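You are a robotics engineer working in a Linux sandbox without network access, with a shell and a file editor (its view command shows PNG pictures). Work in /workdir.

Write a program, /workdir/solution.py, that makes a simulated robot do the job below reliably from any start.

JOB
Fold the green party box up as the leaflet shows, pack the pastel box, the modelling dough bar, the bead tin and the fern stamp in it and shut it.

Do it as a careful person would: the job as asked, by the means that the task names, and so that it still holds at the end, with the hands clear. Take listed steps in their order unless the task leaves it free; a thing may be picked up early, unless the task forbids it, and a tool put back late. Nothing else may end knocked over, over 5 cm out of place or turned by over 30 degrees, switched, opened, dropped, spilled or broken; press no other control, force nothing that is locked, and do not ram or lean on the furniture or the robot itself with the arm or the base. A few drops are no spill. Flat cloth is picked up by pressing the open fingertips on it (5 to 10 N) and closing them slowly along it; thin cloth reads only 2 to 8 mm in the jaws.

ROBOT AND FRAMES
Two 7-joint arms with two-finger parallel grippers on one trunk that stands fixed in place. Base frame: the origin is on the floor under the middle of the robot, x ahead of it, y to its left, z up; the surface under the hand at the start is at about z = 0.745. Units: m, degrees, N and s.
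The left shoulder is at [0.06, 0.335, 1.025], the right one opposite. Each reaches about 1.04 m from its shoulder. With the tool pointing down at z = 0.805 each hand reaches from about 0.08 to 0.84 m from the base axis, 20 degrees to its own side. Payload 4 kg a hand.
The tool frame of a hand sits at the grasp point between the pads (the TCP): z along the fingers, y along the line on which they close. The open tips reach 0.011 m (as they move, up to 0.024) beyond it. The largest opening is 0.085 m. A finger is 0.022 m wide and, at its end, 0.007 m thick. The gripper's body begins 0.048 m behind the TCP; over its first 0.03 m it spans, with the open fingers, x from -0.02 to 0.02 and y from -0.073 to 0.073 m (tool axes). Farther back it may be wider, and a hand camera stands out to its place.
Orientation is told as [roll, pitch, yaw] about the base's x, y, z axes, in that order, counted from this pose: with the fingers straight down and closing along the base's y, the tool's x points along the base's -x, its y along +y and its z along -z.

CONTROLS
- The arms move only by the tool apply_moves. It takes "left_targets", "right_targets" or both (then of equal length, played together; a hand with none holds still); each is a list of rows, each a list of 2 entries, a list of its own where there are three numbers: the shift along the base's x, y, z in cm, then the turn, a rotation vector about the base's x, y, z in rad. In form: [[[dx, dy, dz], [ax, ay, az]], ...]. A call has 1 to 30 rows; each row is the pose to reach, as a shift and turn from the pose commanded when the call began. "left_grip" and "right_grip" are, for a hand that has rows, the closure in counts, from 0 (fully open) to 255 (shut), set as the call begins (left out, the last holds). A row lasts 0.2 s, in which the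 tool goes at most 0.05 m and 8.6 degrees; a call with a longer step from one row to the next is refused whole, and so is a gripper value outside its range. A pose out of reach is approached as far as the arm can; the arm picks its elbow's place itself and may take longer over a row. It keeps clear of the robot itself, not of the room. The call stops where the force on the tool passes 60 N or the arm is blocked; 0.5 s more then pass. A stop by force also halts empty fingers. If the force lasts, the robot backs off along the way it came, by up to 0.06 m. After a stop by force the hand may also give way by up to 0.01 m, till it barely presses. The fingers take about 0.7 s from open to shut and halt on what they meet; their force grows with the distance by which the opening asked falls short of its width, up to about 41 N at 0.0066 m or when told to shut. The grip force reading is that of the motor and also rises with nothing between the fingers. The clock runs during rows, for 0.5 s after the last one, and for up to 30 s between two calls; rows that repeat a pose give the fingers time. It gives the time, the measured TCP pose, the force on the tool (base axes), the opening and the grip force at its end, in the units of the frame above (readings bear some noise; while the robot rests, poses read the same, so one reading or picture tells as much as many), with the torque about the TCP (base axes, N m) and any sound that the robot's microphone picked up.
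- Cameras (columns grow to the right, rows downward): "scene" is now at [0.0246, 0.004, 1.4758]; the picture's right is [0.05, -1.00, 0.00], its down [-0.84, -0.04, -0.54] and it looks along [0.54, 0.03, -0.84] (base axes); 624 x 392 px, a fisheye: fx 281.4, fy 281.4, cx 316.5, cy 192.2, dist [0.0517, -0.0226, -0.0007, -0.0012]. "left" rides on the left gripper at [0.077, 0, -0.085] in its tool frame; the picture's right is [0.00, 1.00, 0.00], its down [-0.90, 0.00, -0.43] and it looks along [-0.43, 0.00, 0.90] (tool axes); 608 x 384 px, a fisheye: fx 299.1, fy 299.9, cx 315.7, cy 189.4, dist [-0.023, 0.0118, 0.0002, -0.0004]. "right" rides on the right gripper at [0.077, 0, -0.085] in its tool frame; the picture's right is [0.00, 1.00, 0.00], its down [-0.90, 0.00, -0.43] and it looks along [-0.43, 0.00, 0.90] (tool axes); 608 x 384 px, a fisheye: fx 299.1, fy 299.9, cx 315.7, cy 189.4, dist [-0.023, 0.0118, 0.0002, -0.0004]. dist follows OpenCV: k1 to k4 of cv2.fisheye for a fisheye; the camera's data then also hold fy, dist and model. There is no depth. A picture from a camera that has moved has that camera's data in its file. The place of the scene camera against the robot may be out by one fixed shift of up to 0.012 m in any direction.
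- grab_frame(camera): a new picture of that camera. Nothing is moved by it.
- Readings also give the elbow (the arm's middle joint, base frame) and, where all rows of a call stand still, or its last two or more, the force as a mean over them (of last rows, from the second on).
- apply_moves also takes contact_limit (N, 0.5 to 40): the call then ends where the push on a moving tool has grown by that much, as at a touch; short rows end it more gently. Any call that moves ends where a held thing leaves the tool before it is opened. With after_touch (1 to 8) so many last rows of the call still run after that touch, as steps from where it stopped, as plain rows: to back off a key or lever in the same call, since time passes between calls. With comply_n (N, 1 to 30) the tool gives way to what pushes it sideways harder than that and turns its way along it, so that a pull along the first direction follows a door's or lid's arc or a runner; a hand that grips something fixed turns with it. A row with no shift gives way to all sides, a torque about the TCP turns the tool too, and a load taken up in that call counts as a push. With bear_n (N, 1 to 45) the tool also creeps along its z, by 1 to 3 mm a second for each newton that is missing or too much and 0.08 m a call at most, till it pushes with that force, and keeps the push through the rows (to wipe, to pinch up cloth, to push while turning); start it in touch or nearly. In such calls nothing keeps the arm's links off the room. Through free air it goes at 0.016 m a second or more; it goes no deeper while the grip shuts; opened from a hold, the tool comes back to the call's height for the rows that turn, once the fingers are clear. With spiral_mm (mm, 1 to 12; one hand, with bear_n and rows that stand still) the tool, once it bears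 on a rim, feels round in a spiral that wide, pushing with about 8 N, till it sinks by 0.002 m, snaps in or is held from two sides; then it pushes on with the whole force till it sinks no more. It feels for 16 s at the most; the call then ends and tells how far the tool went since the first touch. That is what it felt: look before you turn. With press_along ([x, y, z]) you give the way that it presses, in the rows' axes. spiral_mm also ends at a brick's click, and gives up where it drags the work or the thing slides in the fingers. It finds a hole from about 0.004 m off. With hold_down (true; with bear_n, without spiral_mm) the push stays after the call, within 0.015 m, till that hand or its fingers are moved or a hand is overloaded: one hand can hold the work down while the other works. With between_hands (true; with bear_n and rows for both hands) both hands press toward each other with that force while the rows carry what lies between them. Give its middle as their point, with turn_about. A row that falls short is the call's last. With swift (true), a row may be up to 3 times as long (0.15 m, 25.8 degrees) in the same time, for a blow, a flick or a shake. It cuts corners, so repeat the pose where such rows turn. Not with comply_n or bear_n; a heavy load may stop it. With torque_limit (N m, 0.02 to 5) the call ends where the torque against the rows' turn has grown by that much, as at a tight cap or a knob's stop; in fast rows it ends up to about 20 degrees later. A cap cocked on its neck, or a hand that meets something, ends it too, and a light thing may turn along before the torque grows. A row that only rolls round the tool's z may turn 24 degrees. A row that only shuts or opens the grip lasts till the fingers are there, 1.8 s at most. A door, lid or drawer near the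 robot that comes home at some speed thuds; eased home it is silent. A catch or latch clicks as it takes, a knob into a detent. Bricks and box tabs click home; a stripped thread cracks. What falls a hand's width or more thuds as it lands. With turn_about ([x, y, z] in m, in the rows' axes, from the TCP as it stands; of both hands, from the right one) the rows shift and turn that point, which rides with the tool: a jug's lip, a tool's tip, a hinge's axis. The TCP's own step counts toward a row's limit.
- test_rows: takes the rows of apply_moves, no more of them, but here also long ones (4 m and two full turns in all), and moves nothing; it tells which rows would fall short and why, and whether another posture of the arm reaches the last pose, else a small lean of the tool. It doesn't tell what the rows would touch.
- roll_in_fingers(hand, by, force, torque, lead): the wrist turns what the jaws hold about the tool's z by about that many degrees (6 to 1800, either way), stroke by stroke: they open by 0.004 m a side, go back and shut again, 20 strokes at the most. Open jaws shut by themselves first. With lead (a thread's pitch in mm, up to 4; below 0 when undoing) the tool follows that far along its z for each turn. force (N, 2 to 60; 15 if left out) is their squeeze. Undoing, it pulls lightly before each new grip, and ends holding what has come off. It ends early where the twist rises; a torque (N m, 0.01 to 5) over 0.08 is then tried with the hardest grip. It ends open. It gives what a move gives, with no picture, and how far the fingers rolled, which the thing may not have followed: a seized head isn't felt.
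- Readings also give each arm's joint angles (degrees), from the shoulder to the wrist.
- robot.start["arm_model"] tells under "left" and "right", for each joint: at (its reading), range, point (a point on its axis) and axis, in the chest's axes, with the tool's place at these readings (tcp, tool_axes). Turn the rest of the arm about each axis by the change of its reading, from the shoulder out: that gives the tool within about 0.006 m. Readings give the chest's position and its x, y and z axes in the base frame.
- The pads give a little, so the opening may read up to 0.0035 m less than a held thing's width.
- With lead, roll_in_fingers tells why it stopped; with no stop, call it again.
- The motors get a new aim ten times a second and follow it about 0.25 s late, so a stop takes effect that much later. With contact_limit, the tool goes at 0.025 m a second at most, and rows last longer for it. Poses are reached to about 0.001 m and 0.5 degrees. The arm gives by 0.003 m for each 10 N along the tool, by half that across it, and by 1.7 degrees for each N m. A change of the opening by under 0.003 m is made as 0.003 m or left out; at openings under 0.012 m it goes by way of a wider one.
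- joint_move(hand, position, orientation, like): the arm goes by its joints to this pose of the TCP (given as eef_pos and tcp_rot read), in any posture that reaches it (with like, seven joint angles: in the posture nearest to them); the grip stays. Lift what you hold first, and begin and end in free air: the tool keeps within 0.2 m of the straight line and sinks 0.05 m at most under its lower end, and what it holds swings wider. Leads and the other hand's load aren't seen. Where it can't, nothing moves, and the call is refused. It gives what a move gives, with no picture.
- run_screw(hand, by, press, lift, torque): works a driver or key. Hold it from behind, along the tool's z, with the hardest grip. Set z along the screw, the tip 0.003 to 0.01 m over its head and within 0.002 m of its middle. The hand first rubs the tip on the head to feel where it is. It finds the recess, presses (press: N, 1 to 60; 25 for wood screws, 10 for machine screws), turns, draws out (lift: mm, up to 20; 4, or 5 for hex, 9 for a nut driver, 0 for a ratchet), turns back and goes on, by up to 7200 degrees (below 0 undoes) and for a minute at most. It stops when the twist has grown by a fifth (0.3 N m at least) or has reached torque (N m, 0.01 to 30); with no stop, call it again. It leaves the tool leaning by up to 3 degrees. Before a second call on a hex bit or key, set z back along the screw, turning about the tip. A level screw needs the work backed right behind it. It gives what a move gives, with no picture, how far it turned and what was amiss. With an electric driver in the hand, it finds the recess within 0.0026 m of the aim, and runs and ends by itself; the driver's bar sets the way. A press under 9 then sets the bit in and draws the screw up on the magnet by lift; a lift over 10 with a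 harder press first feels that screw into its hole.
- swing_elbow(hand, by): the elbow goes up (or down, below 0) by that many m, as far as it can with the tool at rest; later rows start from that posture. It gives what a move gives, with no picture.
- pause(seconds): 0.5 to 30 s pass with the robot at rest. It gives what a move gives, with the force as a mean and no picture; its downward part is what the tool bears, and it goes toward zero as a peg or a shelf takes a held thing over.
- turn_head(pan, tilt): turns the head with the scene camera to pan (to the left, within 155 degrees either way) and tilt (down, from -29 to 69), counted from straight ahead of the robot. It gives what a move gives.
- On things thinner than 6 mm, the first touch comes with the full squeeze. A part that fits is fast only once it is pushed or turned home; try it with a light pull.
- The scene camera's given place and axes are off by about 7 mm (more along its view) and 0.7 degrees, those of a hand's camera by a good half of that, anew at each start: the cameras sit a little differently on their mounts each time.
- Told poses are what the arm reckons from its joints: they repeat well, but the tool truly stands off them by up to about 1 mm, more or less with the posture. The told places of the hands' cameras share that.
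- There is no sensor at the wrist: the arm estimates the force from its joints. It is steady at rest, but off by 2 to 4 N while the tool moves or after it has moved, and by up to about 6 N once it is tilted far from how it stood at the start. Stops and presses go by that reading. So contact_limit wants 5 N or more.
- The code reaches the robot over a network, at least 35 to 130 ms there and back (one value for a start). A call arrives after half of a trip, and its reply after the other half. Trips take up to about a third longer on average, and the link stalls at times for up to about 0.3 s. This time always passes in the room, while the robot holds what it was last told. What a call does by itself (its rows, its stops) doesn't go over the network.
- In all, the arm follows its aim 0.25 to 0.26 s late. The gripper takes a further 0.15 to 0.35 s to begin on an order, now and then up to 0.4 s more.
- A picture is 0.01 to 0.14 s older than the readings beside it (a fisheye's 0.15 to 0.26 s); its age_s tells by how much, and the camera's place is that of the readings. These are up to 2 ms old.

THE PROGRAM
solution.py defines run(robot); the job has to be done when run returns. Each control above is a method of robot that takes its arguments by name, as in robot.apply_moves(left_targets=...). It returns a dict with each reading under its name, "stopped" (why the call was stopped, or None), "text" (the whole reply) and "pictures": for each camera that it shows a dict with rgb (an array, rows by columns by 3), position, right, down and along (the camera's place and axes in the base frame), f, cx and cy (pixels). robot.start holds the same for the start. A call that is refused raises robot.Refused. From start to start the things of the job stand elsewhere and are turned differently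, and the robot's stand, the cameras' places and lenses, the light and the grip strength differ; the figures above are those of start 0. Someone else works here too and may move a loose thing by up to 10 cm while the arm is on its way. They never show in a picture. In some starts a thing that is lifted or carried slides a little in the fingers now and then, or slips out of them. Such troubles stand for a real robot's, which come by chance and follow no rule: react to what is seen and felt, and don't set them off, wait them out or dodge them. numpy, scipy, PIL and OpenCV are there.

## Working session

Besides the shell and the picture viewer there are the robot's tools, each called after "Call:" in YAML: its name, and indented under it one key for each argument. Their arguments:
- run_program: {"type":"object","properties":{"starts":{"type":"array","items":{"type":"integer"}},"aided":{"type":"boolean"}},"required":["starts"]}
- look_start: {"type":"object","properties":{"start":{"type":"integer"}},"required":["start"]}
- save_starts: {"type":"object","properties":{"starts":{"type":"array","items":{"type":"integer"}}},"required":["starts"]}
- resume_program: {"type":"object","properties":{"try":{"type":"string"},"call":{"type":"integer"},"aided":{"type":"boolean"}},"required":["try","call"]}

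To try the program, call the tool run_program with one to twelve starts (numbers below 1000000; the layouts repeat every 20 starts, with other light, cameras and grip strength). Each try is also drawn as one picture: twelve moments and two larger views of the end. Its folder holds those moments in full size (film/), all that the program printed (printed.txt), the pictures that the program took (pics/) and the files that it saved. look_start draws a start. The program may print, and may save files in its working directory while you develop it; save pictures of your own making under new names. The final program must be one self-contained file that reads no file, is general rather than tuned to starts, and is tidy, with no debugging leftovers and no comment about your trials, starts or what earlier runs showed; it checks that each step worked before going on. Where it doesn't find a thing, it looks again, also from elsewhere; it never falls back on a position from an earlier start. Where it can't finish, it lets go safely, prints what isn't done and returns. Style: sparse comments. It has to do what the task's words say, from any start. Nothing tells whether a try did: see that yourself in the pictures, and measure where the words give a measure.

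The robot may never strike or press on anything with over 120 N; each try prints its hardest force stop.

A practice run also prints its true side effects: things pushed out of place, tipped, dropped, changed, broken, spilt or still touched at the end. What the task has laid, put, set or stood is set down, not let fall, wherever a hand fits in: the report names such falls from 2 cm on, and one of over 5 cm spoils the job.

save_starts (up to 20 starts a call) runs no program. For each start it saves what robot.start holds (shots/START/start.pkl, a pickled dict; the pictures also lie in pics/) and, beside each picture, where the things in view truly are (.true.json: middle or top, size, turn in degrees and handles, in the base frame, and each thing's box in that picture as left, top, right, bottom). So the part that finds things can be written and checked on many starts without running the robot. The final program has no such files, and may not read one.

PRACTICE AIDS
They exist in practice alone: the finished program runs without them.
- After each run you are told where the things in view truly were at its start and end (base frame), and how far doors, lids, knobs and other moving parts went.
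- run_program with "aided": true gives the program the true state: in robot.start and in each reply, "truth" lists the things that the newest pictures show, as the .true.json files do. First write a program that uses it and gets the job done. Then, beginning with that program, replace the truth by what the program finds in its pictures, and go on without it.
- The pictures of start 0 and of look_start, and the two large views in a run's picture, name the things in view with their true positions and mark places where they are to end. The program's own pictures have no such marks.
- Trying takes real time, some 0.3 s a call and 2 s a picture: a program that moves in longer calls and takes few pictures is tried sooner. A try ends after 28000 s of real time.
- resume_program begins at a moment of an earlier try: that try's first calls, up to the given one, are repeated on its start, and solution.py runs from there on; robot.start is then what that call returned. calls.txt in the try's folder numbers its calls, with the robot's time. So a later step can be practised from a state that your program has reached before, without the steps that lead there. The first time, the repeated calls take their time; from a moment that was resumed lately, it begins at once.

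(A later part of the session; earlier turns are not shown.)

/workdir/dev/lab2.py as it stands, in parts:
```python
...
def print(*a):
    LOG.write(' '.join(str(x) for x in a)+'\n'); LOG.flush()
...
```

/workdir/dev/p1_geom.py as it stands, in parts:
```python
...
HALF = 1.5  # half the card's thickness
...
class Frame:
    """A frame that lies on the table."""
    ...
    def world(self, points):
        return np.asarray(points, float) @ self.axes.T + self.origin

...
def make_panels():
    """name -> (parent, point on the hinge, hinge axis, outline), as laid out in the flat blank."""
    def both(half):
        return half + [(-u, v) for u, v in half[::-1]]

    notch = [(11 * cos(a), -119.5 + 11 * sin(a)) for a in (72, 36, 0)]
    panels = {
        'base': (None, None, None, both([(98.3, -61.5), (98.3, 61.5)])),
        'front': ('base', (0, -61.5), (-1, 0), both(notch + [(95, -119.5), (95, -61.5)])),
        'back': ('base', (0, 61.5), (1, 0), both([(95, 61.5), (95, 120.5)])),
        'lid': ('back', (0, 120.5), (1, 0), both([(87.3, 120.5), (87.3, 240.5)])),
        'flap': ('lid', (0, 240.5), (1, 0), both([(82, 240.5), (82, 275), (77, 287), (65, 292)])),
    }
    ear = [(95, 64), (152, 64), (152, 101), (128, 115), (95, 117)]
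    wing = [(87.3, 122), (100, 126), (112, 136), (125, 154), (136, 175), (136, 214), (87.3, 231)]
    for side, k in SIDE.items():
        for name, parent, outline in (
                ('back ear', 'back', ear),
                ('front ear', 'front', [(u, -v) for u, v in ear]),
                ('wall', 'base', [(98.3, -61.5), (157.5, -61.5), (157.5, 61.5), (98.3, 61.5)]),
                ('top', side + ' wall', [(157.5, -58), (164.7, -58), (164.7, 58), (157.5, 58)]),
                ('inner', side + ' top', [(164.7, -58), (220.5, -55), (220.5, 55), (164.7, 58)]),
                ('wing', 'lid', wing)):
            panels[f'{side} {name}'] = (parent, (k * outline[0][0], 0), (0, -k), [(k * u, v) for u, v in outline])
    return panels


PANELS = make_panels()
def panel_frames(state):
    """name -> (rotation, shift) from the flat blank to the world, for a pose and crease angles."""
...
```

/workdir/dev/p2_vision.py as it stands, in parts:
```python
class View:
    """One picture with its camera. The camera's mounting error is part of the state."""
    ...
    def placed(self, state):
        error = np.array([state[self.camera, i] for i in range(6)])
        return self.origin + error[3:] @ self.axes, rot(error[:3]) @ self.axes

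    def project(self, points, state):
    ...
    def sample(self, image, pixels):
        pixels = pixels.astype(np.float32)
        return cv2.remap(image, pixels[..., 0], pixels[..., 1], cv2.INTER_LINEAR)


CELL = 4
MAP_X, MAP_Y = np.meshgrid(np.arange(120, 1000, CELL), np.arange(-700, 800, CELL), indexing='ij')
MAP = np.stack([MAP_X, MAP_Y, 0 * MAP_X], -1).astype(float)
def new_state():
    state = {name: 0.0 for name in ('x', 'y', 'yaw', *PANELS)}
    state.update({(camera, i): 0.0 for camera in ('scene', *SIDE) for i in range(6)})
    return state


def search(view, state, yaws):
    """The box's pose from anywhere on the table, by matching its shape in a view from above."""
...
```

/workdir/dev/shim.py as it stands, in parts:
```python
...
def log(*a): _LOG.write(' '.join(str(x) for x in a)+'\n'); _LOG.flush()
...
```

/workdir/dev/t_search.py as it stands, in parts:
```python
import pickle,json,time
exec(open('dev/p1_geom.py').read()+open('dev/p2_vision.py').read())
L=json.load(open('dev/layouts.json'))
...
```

```bash
cd /workdir && cat > dev/off.py <<'E'
import glob,json,pickle,time,sys
from PIL import Image
exec(''.join(open(f).read() for f in sorted(glob.glob('/workdir/dev/p[0-8]_*.py'))))
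np.set_printoptions(precision=1, suppress=True, linewidth=220)
def load(path):
    path=path.replace('.png',''); c=json.load(open(path+'.json')); c['rgb']=np.array(Image.open(path+'.png').convert('RGB'))
    return View(path.split('_')[-1],c)
def views(run): return [load(f) for f in sorted(glob.glob(f'/workdir/runs/{run}/pics/*.png'))]
def grid(ims,cols,path='/workdir/pics/a.png'):
    h=max(i.shape[0] for i in ims); w=max(i.shape[1] for i in ims); W=np.zeros((h*((len(ims)+cols-1)//cols),w*cols,3),np.uint8)
    for k,i in enumerate(ims): W[h*(k//cols):h*(k//cols)+i.shape[0],w*(k%cols):w*(k%cols)+i.shape[1]]=np.clip(i,0,255)
    Image.fromarray(W).save(path)
E
cat runs/048_start5/log.txt | cut -c1-200; python3 - <<'E'
exec(open('dev/off.py').read())
ims=[]
for n in(1,4,5,6,12,15):
    v=views(f'048_start{n}')[0]
    ims.append(cv2.resize(v.sample(v.rgb,v.project(MAP,new_state()))[::-1,::-1],None,fx=1.6,fy=1.6))
V=views('048_start5'); ims+=[v.rgb for v in V[1:7]]
grid(ims,2)
E
```

```text
1 DEV>park L (420 187 322) F(0 -0 0) w85    
3 DEV>park>jump L (291 620 314) F(-0 2 -1) w85    
4 DEV>park R (435 -619 289) F(0 -1 1) w85   sw-13 n575 q[-20, 24, 28, 78, -11, 81, -132] 
6 DEV>park>jump R (290 -620 313) F(1 -2 -0) w85    
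0.9190651578454528 {'x': 576.0, 'y': 340.0, 'yaw': -88.0} (573.0, 339.0, np.float64(-87.0), 0)
10 DEV L (581 412 283) F(-1 1 -1) w85    
(573.0, 339.0, np.float64(-87.11007581911059), 0)
13 DEV L (580 342 224) F(1 2 0) w85    
(573.0, 339.0, np.float64(-87.11007581911059), 0)
16 DEV L (581 293 263) F(-1 1 -0) w85    
(573.0, 339.0, np.float64(-87.11007581911059), 0)
19 DEV>park L (580 292 290) F(-1 2 1) w85    
21 DEV>park>jump L (290 620 313) F(1 -1 0) w85    
23 DEV R (518 149 281) F(0 -2 1) w85   sw97 n738 q[46, 65, -77, 1, 77, 114, -138] 
(573.0, 339.0, np.float64(-87.10319608041618), 0)
26 DEV R (520 150 242) F(-0 -1 1) w85   sw114 n725 q[39, 72, -117, 21, 109, 116, -60] 
(573.0, 339.0, np.float64(-87.10319608041618), 0)
30 DEV R (519 151 264) F(0 -0 -1) w85   sw111 n735 q[43, 68, -111, 10, 107, 115, 117] 
(573.0, 339.0, np.float64(-87.10319608041618), 0)
33 DEV R (449 -180 213) F(1 -2 1) w85    
[{'name': 'green party box', 'centre': [0.573, 0.339, 0.746], 'size': [0.196, 0.123, 0.003], 'yaw': -87.0, 'tilt': 0, 'foot_top_z': [0.745, 0.748]}, {'name': 'pastel box', 'centre': [0.65, -0.081, 0.7
```

View /workdir/pics/a.png

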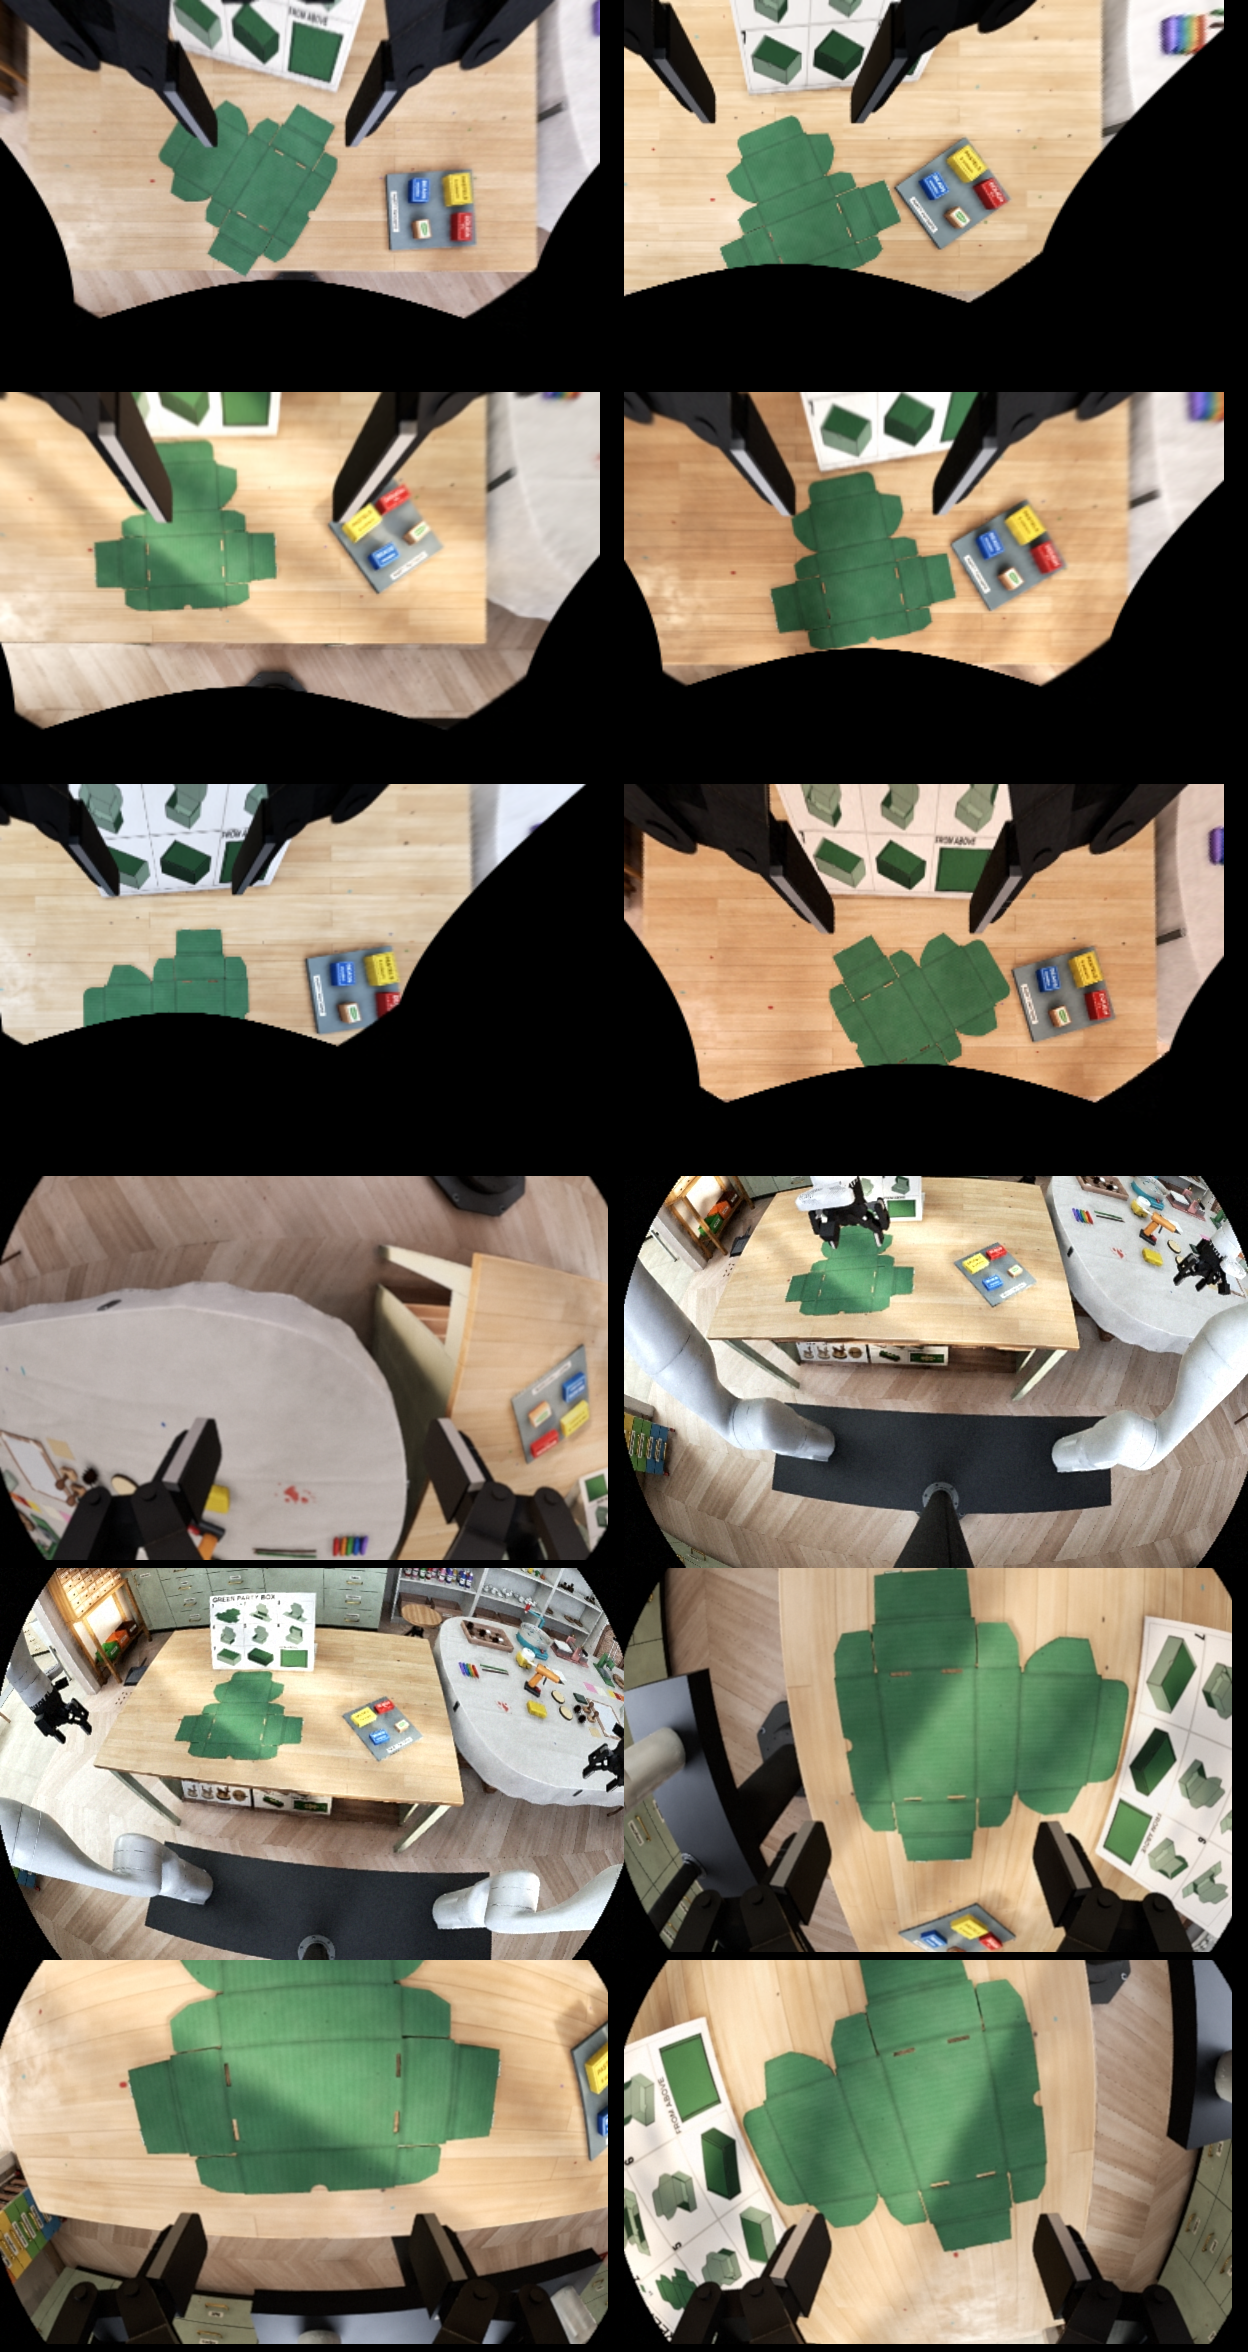

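```bash
cd /workdir && cat >> dev/p2_vision.py <<'E'


def rim_points(outline, spacing=4):
    """Points all round an outline, and the same a little way outside it."""
    corners = np.array([(u, v, 0) for u, v in outline])
    sense = np.sign(cv2.contourArea(np.float32(outline), True))
    points, outward = [], []
    for a, b in zip(corners, np.roll(corners, -1, 0)):
        length = np.linalg.norm(b - a)
        n = int(np.ceil(length / spacing))
        points += [a + (b - a) * (i + 0.5) / n for i in range(n)]
        outward += [np.cross(b - a, [0, 0, sense]) / length] * n
    return np.array(points), np.array(outward)


RIMS = {name: rim_points(panel[3]) for name, panel in PANELS.items()}
OWNER = np.concatenate([[i] * len(rim[0]) for i, rim in enumerate(RIMS.values())])
RIM, OUTWARD = (np.vstack(part) for part in zip(*RIMS.values()))


def placed_points(state, owner, points):
    turns, shifts = (np.array(part) for part in zip(*panel_frames(state).values()))
    return np.einsum('nij,nj->ni', turns[owner], points) + shifts[owner]


def silhouette(view, state):
    """The rims of the faces that are turned to the camera, and their mask at twice the picture's size."""
    eye = view.placed(state)[0]
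    facing = np.array([np.sign((eye - shift) @ turn[:, 2]) for turn, shift in panel_frames(state).values()])
    points = RIM + np.outer(facing[OWNER], [0, 0, HALF])
    pixels = view.project(placed_points(state, OWNER, points), state)
    mask = np.zeros(2 * np.array(view.rgb.shape[:2]), np.uint8)
    for i in range(len(PANELS)):
        cv2.fillPoly(mask, [np.round(pixels[OWNER == i] * 16 + 4).astype(np.int32)], 1, shift=3)
    return points, pixels, mask


def match_edges(view, state, reach):
    """Seeks the green card's edge within `reach` pixels of the model's outline.

    Returns (panel, point on it, pixel found, edge normal) and how many points lay in plain view.
    """
    points, pixels, mask = silhouette(view, state)
    along = view.project(placed_points(state, OWNER, points + np.cross(OUTWARD, [0, 0, 1])), state) - pixels
    out = view.project(placed_points(state, OWNER, points + OUTWARD), state) - pixels
    length = np.linalg.norm(along, axis=1, keepdims=True)
    normal = along[:, ::-1] * [1, -1] / length
    normal *= np.sign(np.sum(normal * out, 1, keepdims=True))
    ray = lambda steps: pixels[:, None] + normal[:, None] * np.array(steps)[:, None]
    covered = view.sample(mask, ray([-3, -1.5, 1.5, 3, 4.5]) * 2 + 0.5) > 0
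    use = covered[:, :2].all(1) & ~covered[:, 2:].any(1)
    steps = np.arange(-reach - 3, reach + 3.1, 0.5)
    colour, evidence = view.sample(view.rgb, ray(steps))[use], view.sample(view.evidence, ray(steps))[use]
    green = colour[..., 1] - colour[..., 0]
    inner, outer = green[:, :-12], green[:, 12:]
    good = (evidence[:, :-12] > 0.5) & (evidence[:, 12:] < 0.1) & (colour[:, 12:, 0] > 55) & (inner - outer > 14)
    share = np.lib.stride_tricks.sliding_window_view(green, 13, axis=1) - outer[..., None]
    shift = 0.5 * np.clip(share / np.maximum(inner - outer, 1)[..., None], -0.3, 1.3).sum(-1) - 3.25
    good &= np.abs(shift) < 0.6
    pick = np.where(good, np.abs(steps[6:-6]) + np.abs(shift) * 2, np.inf).argmin(1)
    row = np.arange(len(pick))
    found, offset = good[row, pick], steps[6:-6][pick] + shift[row, pick]
    plain = (np.abs(view.sample(view.evidence, ray([-3, 3]))[use]) > 0.5).all(1)
    target = pixels[use] + normal[use] * offset[:, None]
    return (OWNER[use][found], points[use][found], target[found], normal[use][found]), int((plain | found).sum())


def fit(views, state, free, reaches=(10, 6, 4, 2.5, 2.5)):
    """Fits the model's outline to the pictures. `free` gives each unknown's expected spread.

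    Returns the new state, the share of the visible outline that fits and the spreads that remain.
    """
    keys, spread = list(free), np.array(list(free.values()), float)
    at = lambda delta: {**state, **{key: state[key] + d for key, d in zip(keys, delta)}}
    delta = np.zeros(len(keys))
    for reach in reaches:
        matches, visible = zip(*(match_edges(view, at(delta), reach) for view in views))

        def misfit(delta):
            now = at(delta)
            return np.concatenate([np.sum((view.project(placed_points(now, owner, points), now) - target) * normal, 1)
                                   for view, (owner, points, target, normal) in zip(views, matches)])

        error = misfit(delta)
        slope = np.column_stack([(misfit(delta + 0.05 * e) - error) / 0.05 for e in np.eye(len(keys))])
        step = np.zeros(len(keys))
        for _ in range(5):
            weight = 0.5 / (1 + ((error + slope @ step) / (0.25 * reach)) ** 2) ** 2
            information = slope.T * weight @ slope + np.diag(spread ** -2)
            step = -np.linalg.solve(information, slope.T @ (weight * error) + delta / spread ** 2)
        delta = delta + step
    share = np.sum(np.abs(misfit(delta)) < 1.3) / max(sum(visible), 30)
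    return at(delta), share, dict(zip(keys, np.sqrt(np.diag(np.linalg.inv(information)))))


POSE = {'x': 30, 'y': 30, 'yaw': 10}


def mounting(camera):
    return {(camera, i): (0.7 if i < 3 else 12 if camera == 'scene' else 5) for i in range(6)}
E
cat >> dev/off.py <<'E'
def overlay(v,st,z=1,crop=False):
    (o,p,t,n),vis=match_edges(v,st,2.5); px=silhouette(v,st)[1]
    im=cv2.resize(v.rgb,None,fx=z,fy=z,interpolation=cv2.INTER_CUBIC).clip(0,255).astype(np.uint8).copy()
    for q in px: cv2.circle(im,tuple(np.round((q+.5)*z-.5).astype(int).tolist()),0,(255,255,0),-1)
    for q in t: cv2.circle(im,tuple(np.round((q+.5)*z-.5).astype(int).tolist()),0 if z<2 else 1,(255,0,255),-1)
    if crop:
        a=np.maximum(((px.min(0)-15)*z).astype(int),0); b=((px.max(0)+15)*z).astype(int); im=im[a[1]:b[1],a[0]:b[0]]
    return im
def mnt(st,c): return np.array([st[c,i] for i in range(6)])
E
cat > dev/t_cal.py <<'E'
exec(open('dev/off.py').read())
L=json.load(open('dev/layouts.json')); out={}
for n in(1,4,5,6,12,15):
    V=views(f'048_start{n}')[3:]; st=new_state(); st.update(search(V[0],st,range(-180,180,4))[1]); t=time.time()
    T=L[str(n)]['green party box']; e=lambda s:np.array([s['x']-T[0][0]*1000,s['y']-T[0][1]*1000,s['yaw']-T[1]])
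    s0,q0,_=fit(V[:1],st,POSE)
    s1,q1,_=fit(V[1:4],s0,POSE,(25,15,10,6))
    s1,q1,sp=fit(V[1:4],s1,{**POSE,**mounting('left')})
    s2,q2,sp2=fit(V[4:7],s1,{**POSE,**mounting('right')})
    s3=dict(s1); s3.update({('scene',3+i):d for i,d in enumerate(V[0].axes@[s1['x']-s0['x'],s1['y']-s0['y'],0])})
    s3,q3,sp3=fit(V[:1],s3,mounting('scene'))
    print(n,'%.1fs'%(time.time()-t),e(s0),'%.2f'%q0,'L',e(s1),'%.2f'%q1,mnt(s1,'left'),np.array([sp[k] for k in POSE]),'R',e(s2),'%.2f'%q2,mnt(s2,'right'),'S %.2f'%q3,mnt(s3,'scene'))
    s3.update({('right',i):s2['right',i] for i in range(6)}); out[n]=s3
pickle.dump(out,open('dev/cal048.pkl','wb'))
grid([overlay(V[1],s1,2),overlay(V[0],s3,4,True)],1)
E
python3 dev/t_cal.py
```

```text
1 0.5s [12.9 14.5  0.5] 0.78 L [-0.  -0.9  0.4] 0.98 [ 0.1 -0.3  0.3 -0.8  1.9 -4.8] [0.4 0.2 0.3] R [ 0.3 -0.1  0.5] 0.98 [ 0.2 -0.1  0.1 -1.7  2.1  8.2] S 0.99 [ 0.6 -0.6  0.1  5.6  3.3  2.2]
4 0.5s [ 2.8 19.9 -0.7] 0.56 L [-0.6  0.7 -0.4] 0.98 [ 0.  -0.3 -0.  -2.5 -0.7  0.3] [0.6 0.7 0.6] R [ 2.4 -0.8 -0.8] 0.96 [ 0.2 -0.1 -0.1  3.5  1.3 -0.6] S 1.00 [ 0.5 -0.1  0.5 13.4 -3.3 14.9]
5 0.4s [1.1 0.2 0.3] 1.00 L [-1.5 -0.9  0.2] 0.98 [ 0.1 -0.4  0.2  3.3 -4.5  5.3] [0.1 0.1 0.2] R [ 0.5 -2.3 -0.4] 0.97 [ 0.2  0.4  0.2 -1.5 -0.2  1.9] S 1.00 [ 0.   0.2 -0.1  3.4  2.4 -0.5]
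6 0.4s [ 1.5 11.2  0.7] 0.99 L [ 0.3 -0.7  0.2] 0.98 [ 0.1 -0.2 -0.4 -0.1  0.9  5.5] [0.2 0.3 0.3] R [-0.1  0.4  0.6] 0.99 [ 0.3 -0.   0.1  2.8  1.  -1. ] S 1.00 [ 0.2 -0.2 -0.4  8.1  0.3  4. ]
12 0.4s [ 8.2  4.3 -0.7] 0.75 L [-0.4  0.6  0.1] 0.97 [ 0.4  0.1 -0.1 -3.5 -1.  -2.8] [0.8 0.2 0.6] R [ 0.8 -0.9 -0.5] 0.99 [-0.5  0.1 -0.1 -0.5 -1.1 -0.3] S 1.00 [0.  0.1 0.7 1.6 6.2 9.1]
15 0.4s [-1.1  9.5  0.3] 0.99 L [-1.4  0.1  0.2] 0.98 [ 0.3  0.4 -0.2 -4.   4.8  1.8] [0.4 0.4 0.6] R [-2.1 -1.2  0.2] 0.97 [-0.2 -0.  -0.2 -1.2 -3.6 -1.3] S 1.00 [-0.1 -0.1 -0.   7.8  2.6 -5.9]
```

```bash
cd /workdir && cat > dev/t_outline.py <<'E'
exec(open('dev/off.py').read())
C=pickle.load(open('dev/cal048.pkl','rb')); s=4
v_,u_=np.meshgrid(np.arange(300,-130,-1/s),np.arange(-10,235,1/s),indexing='ij'); acc=[]
for n,st in C.items():
    for v in views(f'048_start{n}')[4:7]:
        s1,q,_=fit([v],st,{**POSE,**mounting('left')},(4,2.5,2.5)); F=Frame(s1['x'],s1['y'],s1['yaw'])
        for k in(1,-1):
            P=F.world(np.stack([k*u_,v_,0*u_+3],-1)); im=v.sample(v.rgb,v.project(P,s1)); d=P-v.placed(s1)[0]
            w=(-d[...,2]/np.linalg.norm(d,axis=-1))**8*(im.max(-1)>50)/np.linalg.norm(d,axis=-1)**2; acc.append((im,w))
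im=(sum(i*w[...,None] for i,w in acc)/sum(w for i,w in acc)[...,None]); np.save('dev/ortho.npy',im.astype(np.float32))
im=im.astype(np.uint8).copy()
for name,p in PANELS.items():
    q=(np.array(p[3])*[1,-1]+[10,300])*s; cv2.polylines(im,[np.round(q*8).astype(np.int32)],True,(255,0,255),1,cv2.LINE_AA,3)
grid([im[:860],im[860:]],2)
g=np.load('dev/ortho.npy'); g=g[...,1]-g[...,0]; lv=(np.median(g[1100:1300,50:300])+np.median(g[50:300,800:]))/2
c=max(cv2.findContours((g>lv).astype(np.uint8),cv2.RETR_EXTERNAL,cv2.CHAIN_APPROX_NONE)[0],key=len)
print([(float(x/s-10),float(300-y/s)) for x,y in cv2.approxPolyDP(c,1.6,True)[:,0]])
E
python3 dev/t_outline.py
```

```text
[(-10.0, 291.25), (-10.0, -115.0), (-6.25, -110.5), (-2.0, -108.75), (2.0, -108.75), (5.5, -110.0), (9.25, -113.5), (11.5, -118.0), (14.0, -119.25), (89.0, -119.0), (93.0, -118.5), (98.25, -116.5), (122.0, -115.25), (127.5, -114.25), (148.0, -103.25), (150.75, -100.5), (151.0, -70.75), (150.0, -67.75), (147.0, -64.25), (147.75, -62.75), (155.25, -61.5), (158.0, -58.25), (159.75, -57.5), (217.0, -55.0), (218.75, -54.0), (219.25, -53.0), (219.5, -45.5), (221.5, -40.5), (221.5, -23.25), (219.5, -18.25), (219.25, 16.0), (219.5, 19.0), (221.5, 23.0), (221.25, 41.75), (219.5, 46.0), (219.25, 52.75), (218.0, 54.25), (216.5, 54.75), (172.0, 57.25), (161.0, 57.25), (158.25, 58.0), (155.0, 61.5), (147.5, 62.75), (146.75, 64.0), (150.5, 68.25), (151.25, 72.0), (151.25, 98.75), (150.75, 101.0), (149.25, 102.5), (126.75, 114.75), (97.5, 117.0), (93.0, 119.5), (90.0, 120.0), (88.25, 121.25), (89.25, 123.25), (95.75, 125.0), (102.5, 128.5), (112.75, 137.25), (118.5, 144.0), (125.25, 153.75), (134.25, 169.75), (135.75, 173.5), (135.75, 212.75), (134.5, 214.75), (132.0, 216.0), (89.75, 230.75), (87.75, 232.25), (86.5, 237.25), (85.25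, 238.5), (82.75, 239.5), (81.5, 242.0), (81.75, 267.5), (81.25, 272.5), (80.0, 277.5), (75.0, 285.25), (69.0, 289.25), (65.0, 290.5), (59.25, 291.25)]
```

View /workdir/pics/a.png

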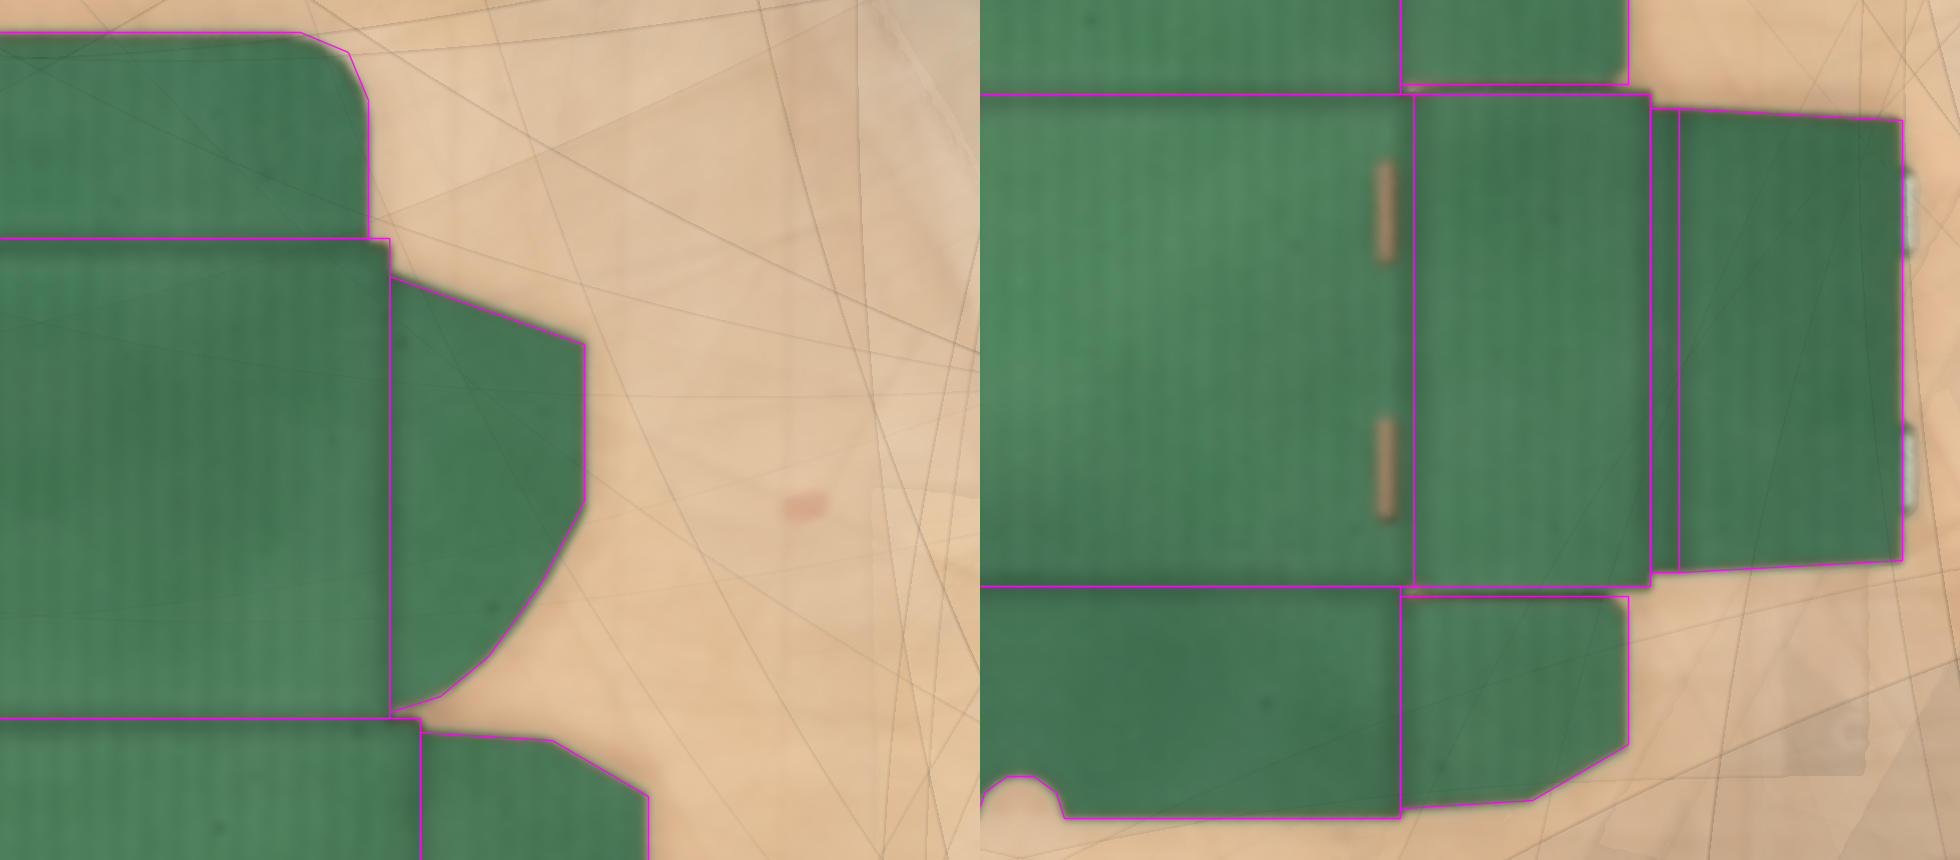

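```bash
cd /workdir && python3 - <<'E'
import re
s=open('dev/p1_geom.py').read()
s=s.replace("(82, 275), (77, 287), (65, 292)","(82, 271), (79, 281), (72, 288), (61, 291.7)")
s=s.replace("ear = [(95, 64), (152, 64), (152, 101), (128, 115), (95, 117)]","ear = [(95, 64), (147, 64), (151.6, 69), (151.6, 101), (127, 115), (95, 117)]")
s=s.replace("(164.7, -58), (220.5, -55), (220.5, 55), (164.7, 58)","(164.7, -58), (220, -55), (220, 55), (164.7, 58)")
s=s.replace("(87.3, 122), (100, 126), (112, 136), (125, 154), (136, 175), (136, 214), (87.3, 231)","(87.3, 122), (101, 127), (113, 137), (125, 153), (136, 173), (136, 215), (87.3, 232)")
open('dev/p1_geom.py','w').write(s)
E
python3 dev/t_cal.py; python3 - <<'E'
exec(open('dev/off.py').read())
C=pickle.load(open('dev/cal048.pkl','rb')); ims=[]
for n,st in C.items():
    v=views(f'048_start{n}')[3]
    ims.append(cv2.resize(v.sample(v.rgb,v.project(MAP,st))[::-1,::-1],None,fx=2,fy=2))
grid(ims,2)
E
```

```text
1 0.5s [13.8 14.2  0.7] 0.76 L [ 0.2 -0.7  0.5] 0.99 [ 0.1 -0.4  0.3 -1.3  1.8 -4.3] [0.3 0.2 0.2] R [ 0.2 -0.   0.4] 0.99 [ 0.2 -0.1  0.1 -1.5  2.   8.4] S 0.99 [ 0.6 -0.5  0.2  6.6  2.8  3.3]
4 0.5s [ 3.  19.4 -0.7] 0.55 L [-0.6  0.8 -0.4] 0.99 [ 0.  -0.3 -0.  -2.6 -0.9  0.3] [0.6 0.6 0.6] R [ 2.5 -1.  -0.8] 0.96 [ 0.2 -0.1 -0.1  3.4  1.2 -0.4] S 1.00 [ 0.5 -0.1  0.5 12.5 -2.5 16. ]
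5 0.4s [1.2 0.2 0.3] 1.00 L [-1.5 -0.9  0.4] 0.99 [ 0.2 -0.5  0.3  3.1 -4.5  5.6] [0.1 0.1 0.2] R [ 0.6 -2.6 -0.4] 0.97 [ 0.2  0.4  0.1 -1.7 -0.3  2.4] S 1.00 [-0.   0.2  0.   3.1  2.4  1.5]
6 0.4s [ 1.5 11.2  0.8] 1.00 L [ 0.3 -0.6  0.2] 0.98 [ 0.1 -0.2 -0.4  0.1  0.9  5.7] [0.2 0.3 0.3] R [-0.   0.3  0.6] 1.00 [ 0.3 -0.   0.1  2.7  0.9 -0.6] S 1.00 [ 0.2 -0.2 -0.4  7.1  0.8  5.4]
12 0.5s [ 8.   4.3 -0.7] 0.70 L [-0.3  0.7  0.1] 0.98 [ 0.4  0.1 -0.1 -3.7 -0.8 -2.6] [0.8 0.2 0.6] R [ 1.  -1.  -0.6] 0.99 [-0.4  0.1 -0.2 -0.3 -1.3  0. ] S 1.00 [ 0.1  0.1  0.7  1.8  5.2 10. ]
15 0.5s [-1.2  9.5  0.3] 1.00 L [-1.3  0.1  0.2] 0.99 [ 0.4  0.3 -0.3 -4.2  4.7  2.2] [0.4 0.4 0.6] R [-1.8 -1.2  0. ] 0.97 [-0.2  0.1 -0.4 -0.6 -3.6 -1.1] S 1.00 [-0.1 -0.2 -0.1  6.9  1.7 -5.4]
```

View /workdir/pics/a.png

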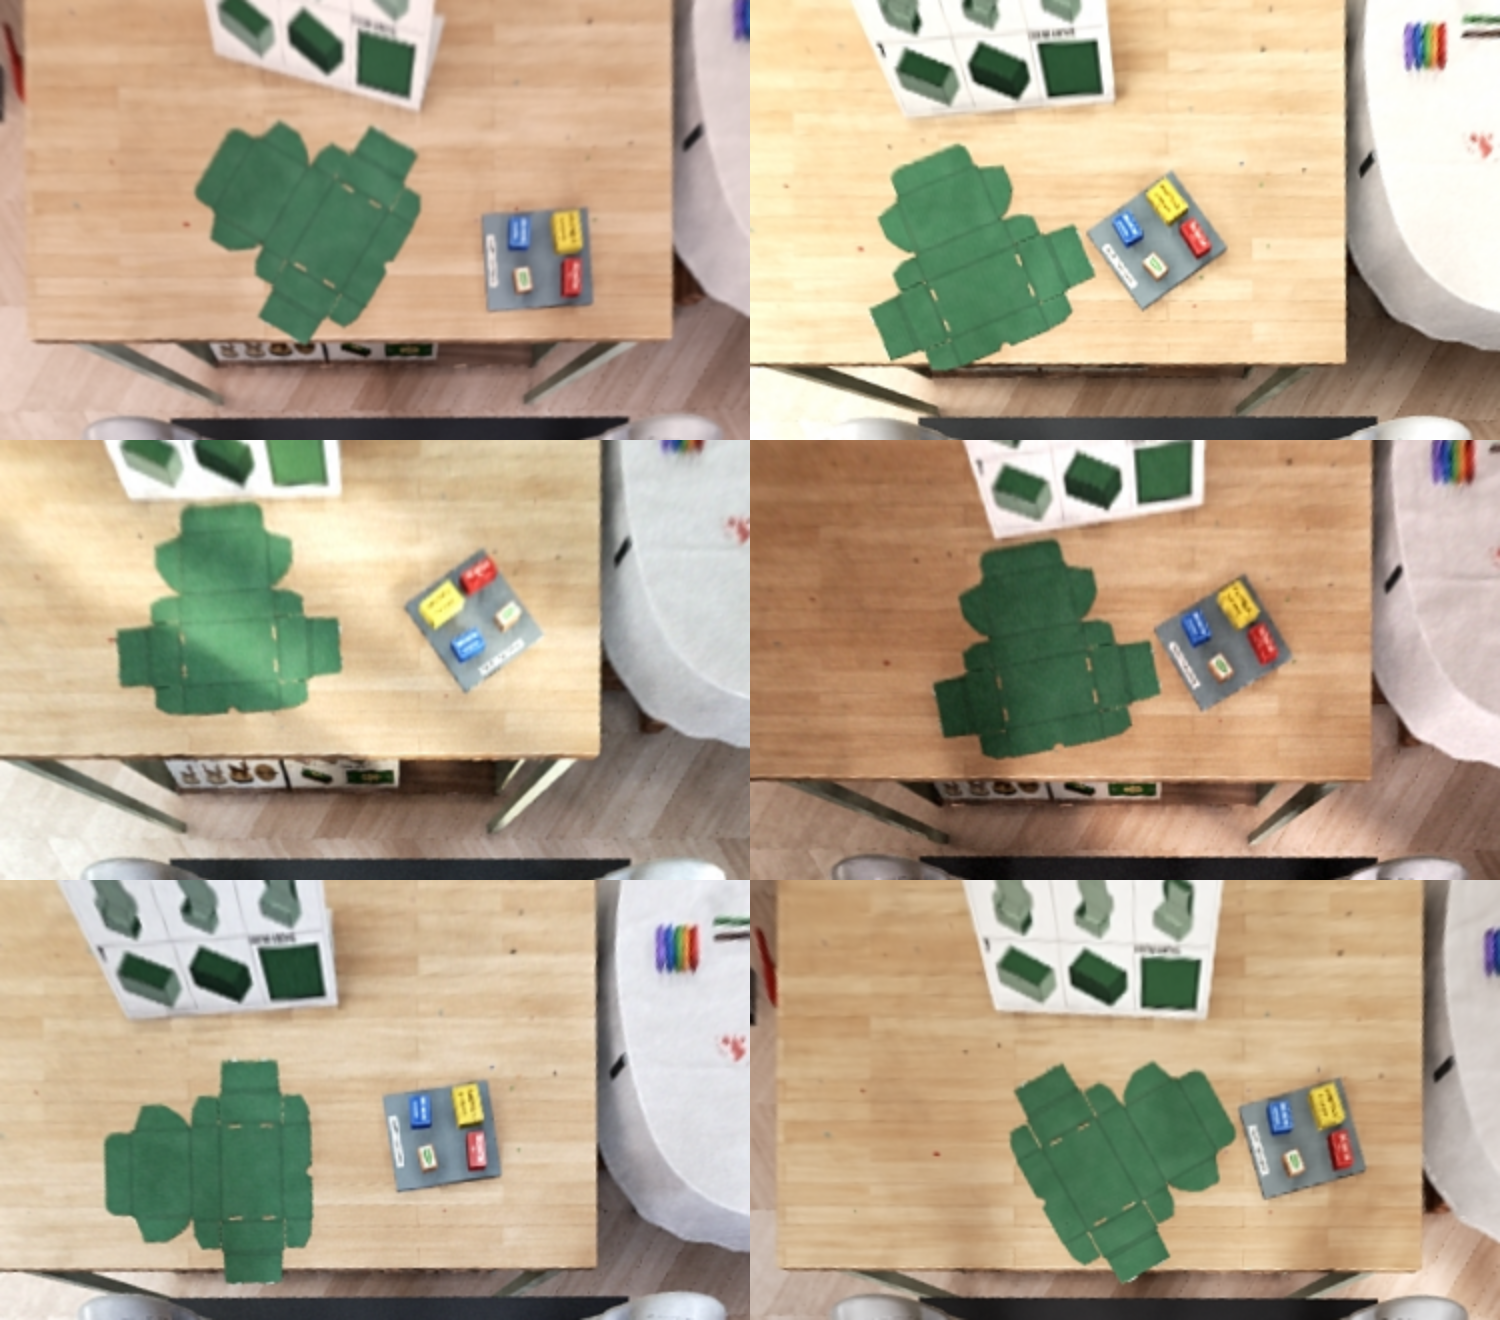

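```bash
cd /workdir && cat >> dev/p2_vision.py <<'E'


def survey_table(view, state):
    """The x of the table's near edge, and for each map cell the distance to the other things on it."""
    above = view.sample(view.rgb, view.project(MAP, state))
    red, blue = above[..., 0], above[..., 2]
    middle = (MAP_Y[0] > -250) & (MAP_Y[0] < 500)
    rise = np.percentile(np.log((red[4:] + 20) / (red[:-4] + 20))[:, middle], 30, axis=1)
    x = MAP_X[2:-2, 0]
    edge = float(x[np.argmax(rise * (x > 190) * (x < 450))]) + 6

    card = cv2.resize(silhouette(view, state)[2], view.rgb.shape[1::-1])
    card = view.sample(cv2.dilate(card, np.ones((5, 5), np.uint8)), view.project(MAP, state)) > 0
    top = (MAP_X > edge + 10) & (MAP_Y > -450) & (MAP_Y < 680) & ~card
    warmth = (red - blue) / (red + blue + 1)
    strange = top & (warmth < 0.45 * np.median(warmth[top & (MAP_X < 700)]))
    solid = cv2.morphologyEx(np.uint8(strange & (red < 190)), cv2.MORPH_OPEN, np.ones((4, 4), np.uint8))
    things = np.uint8(strange & (cv2.distanceTransform(1 - solid, cv2.DIST_L2, 5) < 65 / CELL))
    things = cv2.morphologyEx(things, cv2.MORPH_OPEN, np.ones((3, 3), np.uint8))
    for contour in cv2.findContours(things, cv2.RETR_EXTERNAL, cv2.CHAIN_APPROX_SIMPLE)[0]:
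        cv2.fillPoly(things, [cv2.convexHull(contour)], 1)
    room = cv2.distanceTransform(1 - things, cv2.DIST_L2, 5) - cv2.distanceTransform(things, cv2.DIST_L2, 5)
    return edge, room * CELL


def room_at(room, points):
    i = np.clip(np.round((points[..., 0] - MAP_X[0, 0]) / CELL).astype(int), 0, room.shape[0] - 1)
    j = np.clip(np.round((points[..., 1] - MAP_Y[0, 0]) / CELL).astype(int), 0, room.shape[1] - 1)
    return room[i, j]
E
python3 - <<'E'
exec(open('dev/off.py').read())
C=pickle.load(open('dev/cal048.pkl','rb')); ims=[]
for n,st in C.items():
    v=views(f'048_start{n}')[3]; e,room=survey_table(v,st); im=v.sample(v.rgb,v.project(MAP,st))
    im[np.abs(room)<5]=(255,0,255); im[int((e-120)/4)]=(0,0,255); ims.append(im[::-1,::-1]); print(n,e)
for n in range(20):
    v=View('scene',pickle.load(open(f'shots/{n}/start.pkl','rb'))['pictures']['scene']); st=new_state(); st.update(search(v,st,range(-180,180,4))[1]); st=fit([v],st,POSE)[0]
    if n in C: continue
    e,room=survey_table(v,st); im=v.sample(v.rgb,v.project(MAP,st))
    im[np.abs(room)<5]=(255,0,255); im[int((e-120)/4)]=(0,0,255); ims.append(im[::-1,::-1])
grid(ims,4)
# leaflet top
v=views('048_start12')[3]; st=C[12]
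im=v.sample(v.rgb,v.project(MAP+[0,0,265],st)); w=(im.min(-1)>170)&(np.abs(im[...,0]-im[...,2])<25)
j=(334+700)//4; print([int(x) for x in MAP_X[w[:,j-40:j+40].mean(1)>.35,0]])
E
```

```text
1 322.0
4 278.0
5 374.0
6 322.0
12 230.0
15 222.0
[120, 124, 128, 132, 472, 476, 480, 484, 488, 540, 544, 548, 552, 556, 560, 564, 568, 572, 576, 580, 584, 588, 592, 596, 600, 604, 608, 612, 616, 620, 624, 628, 632, 636, 640, 644, 648, 652, 656, 660, 664, 668, 672, 676, 680, 684, 688, 692, 696, 700, 704, 708, 712, 716, 732, 740, 744, 748, 752, 756, 760, 764, 768, 772, 776, 780, 784, 788, 792, 796, 800, 804, 808, 812, 816, 820, 824, 828, 832, 836, 840, 844, 848, 852, 856, 860, 864, 868, 872, 876, 880, 884]
```

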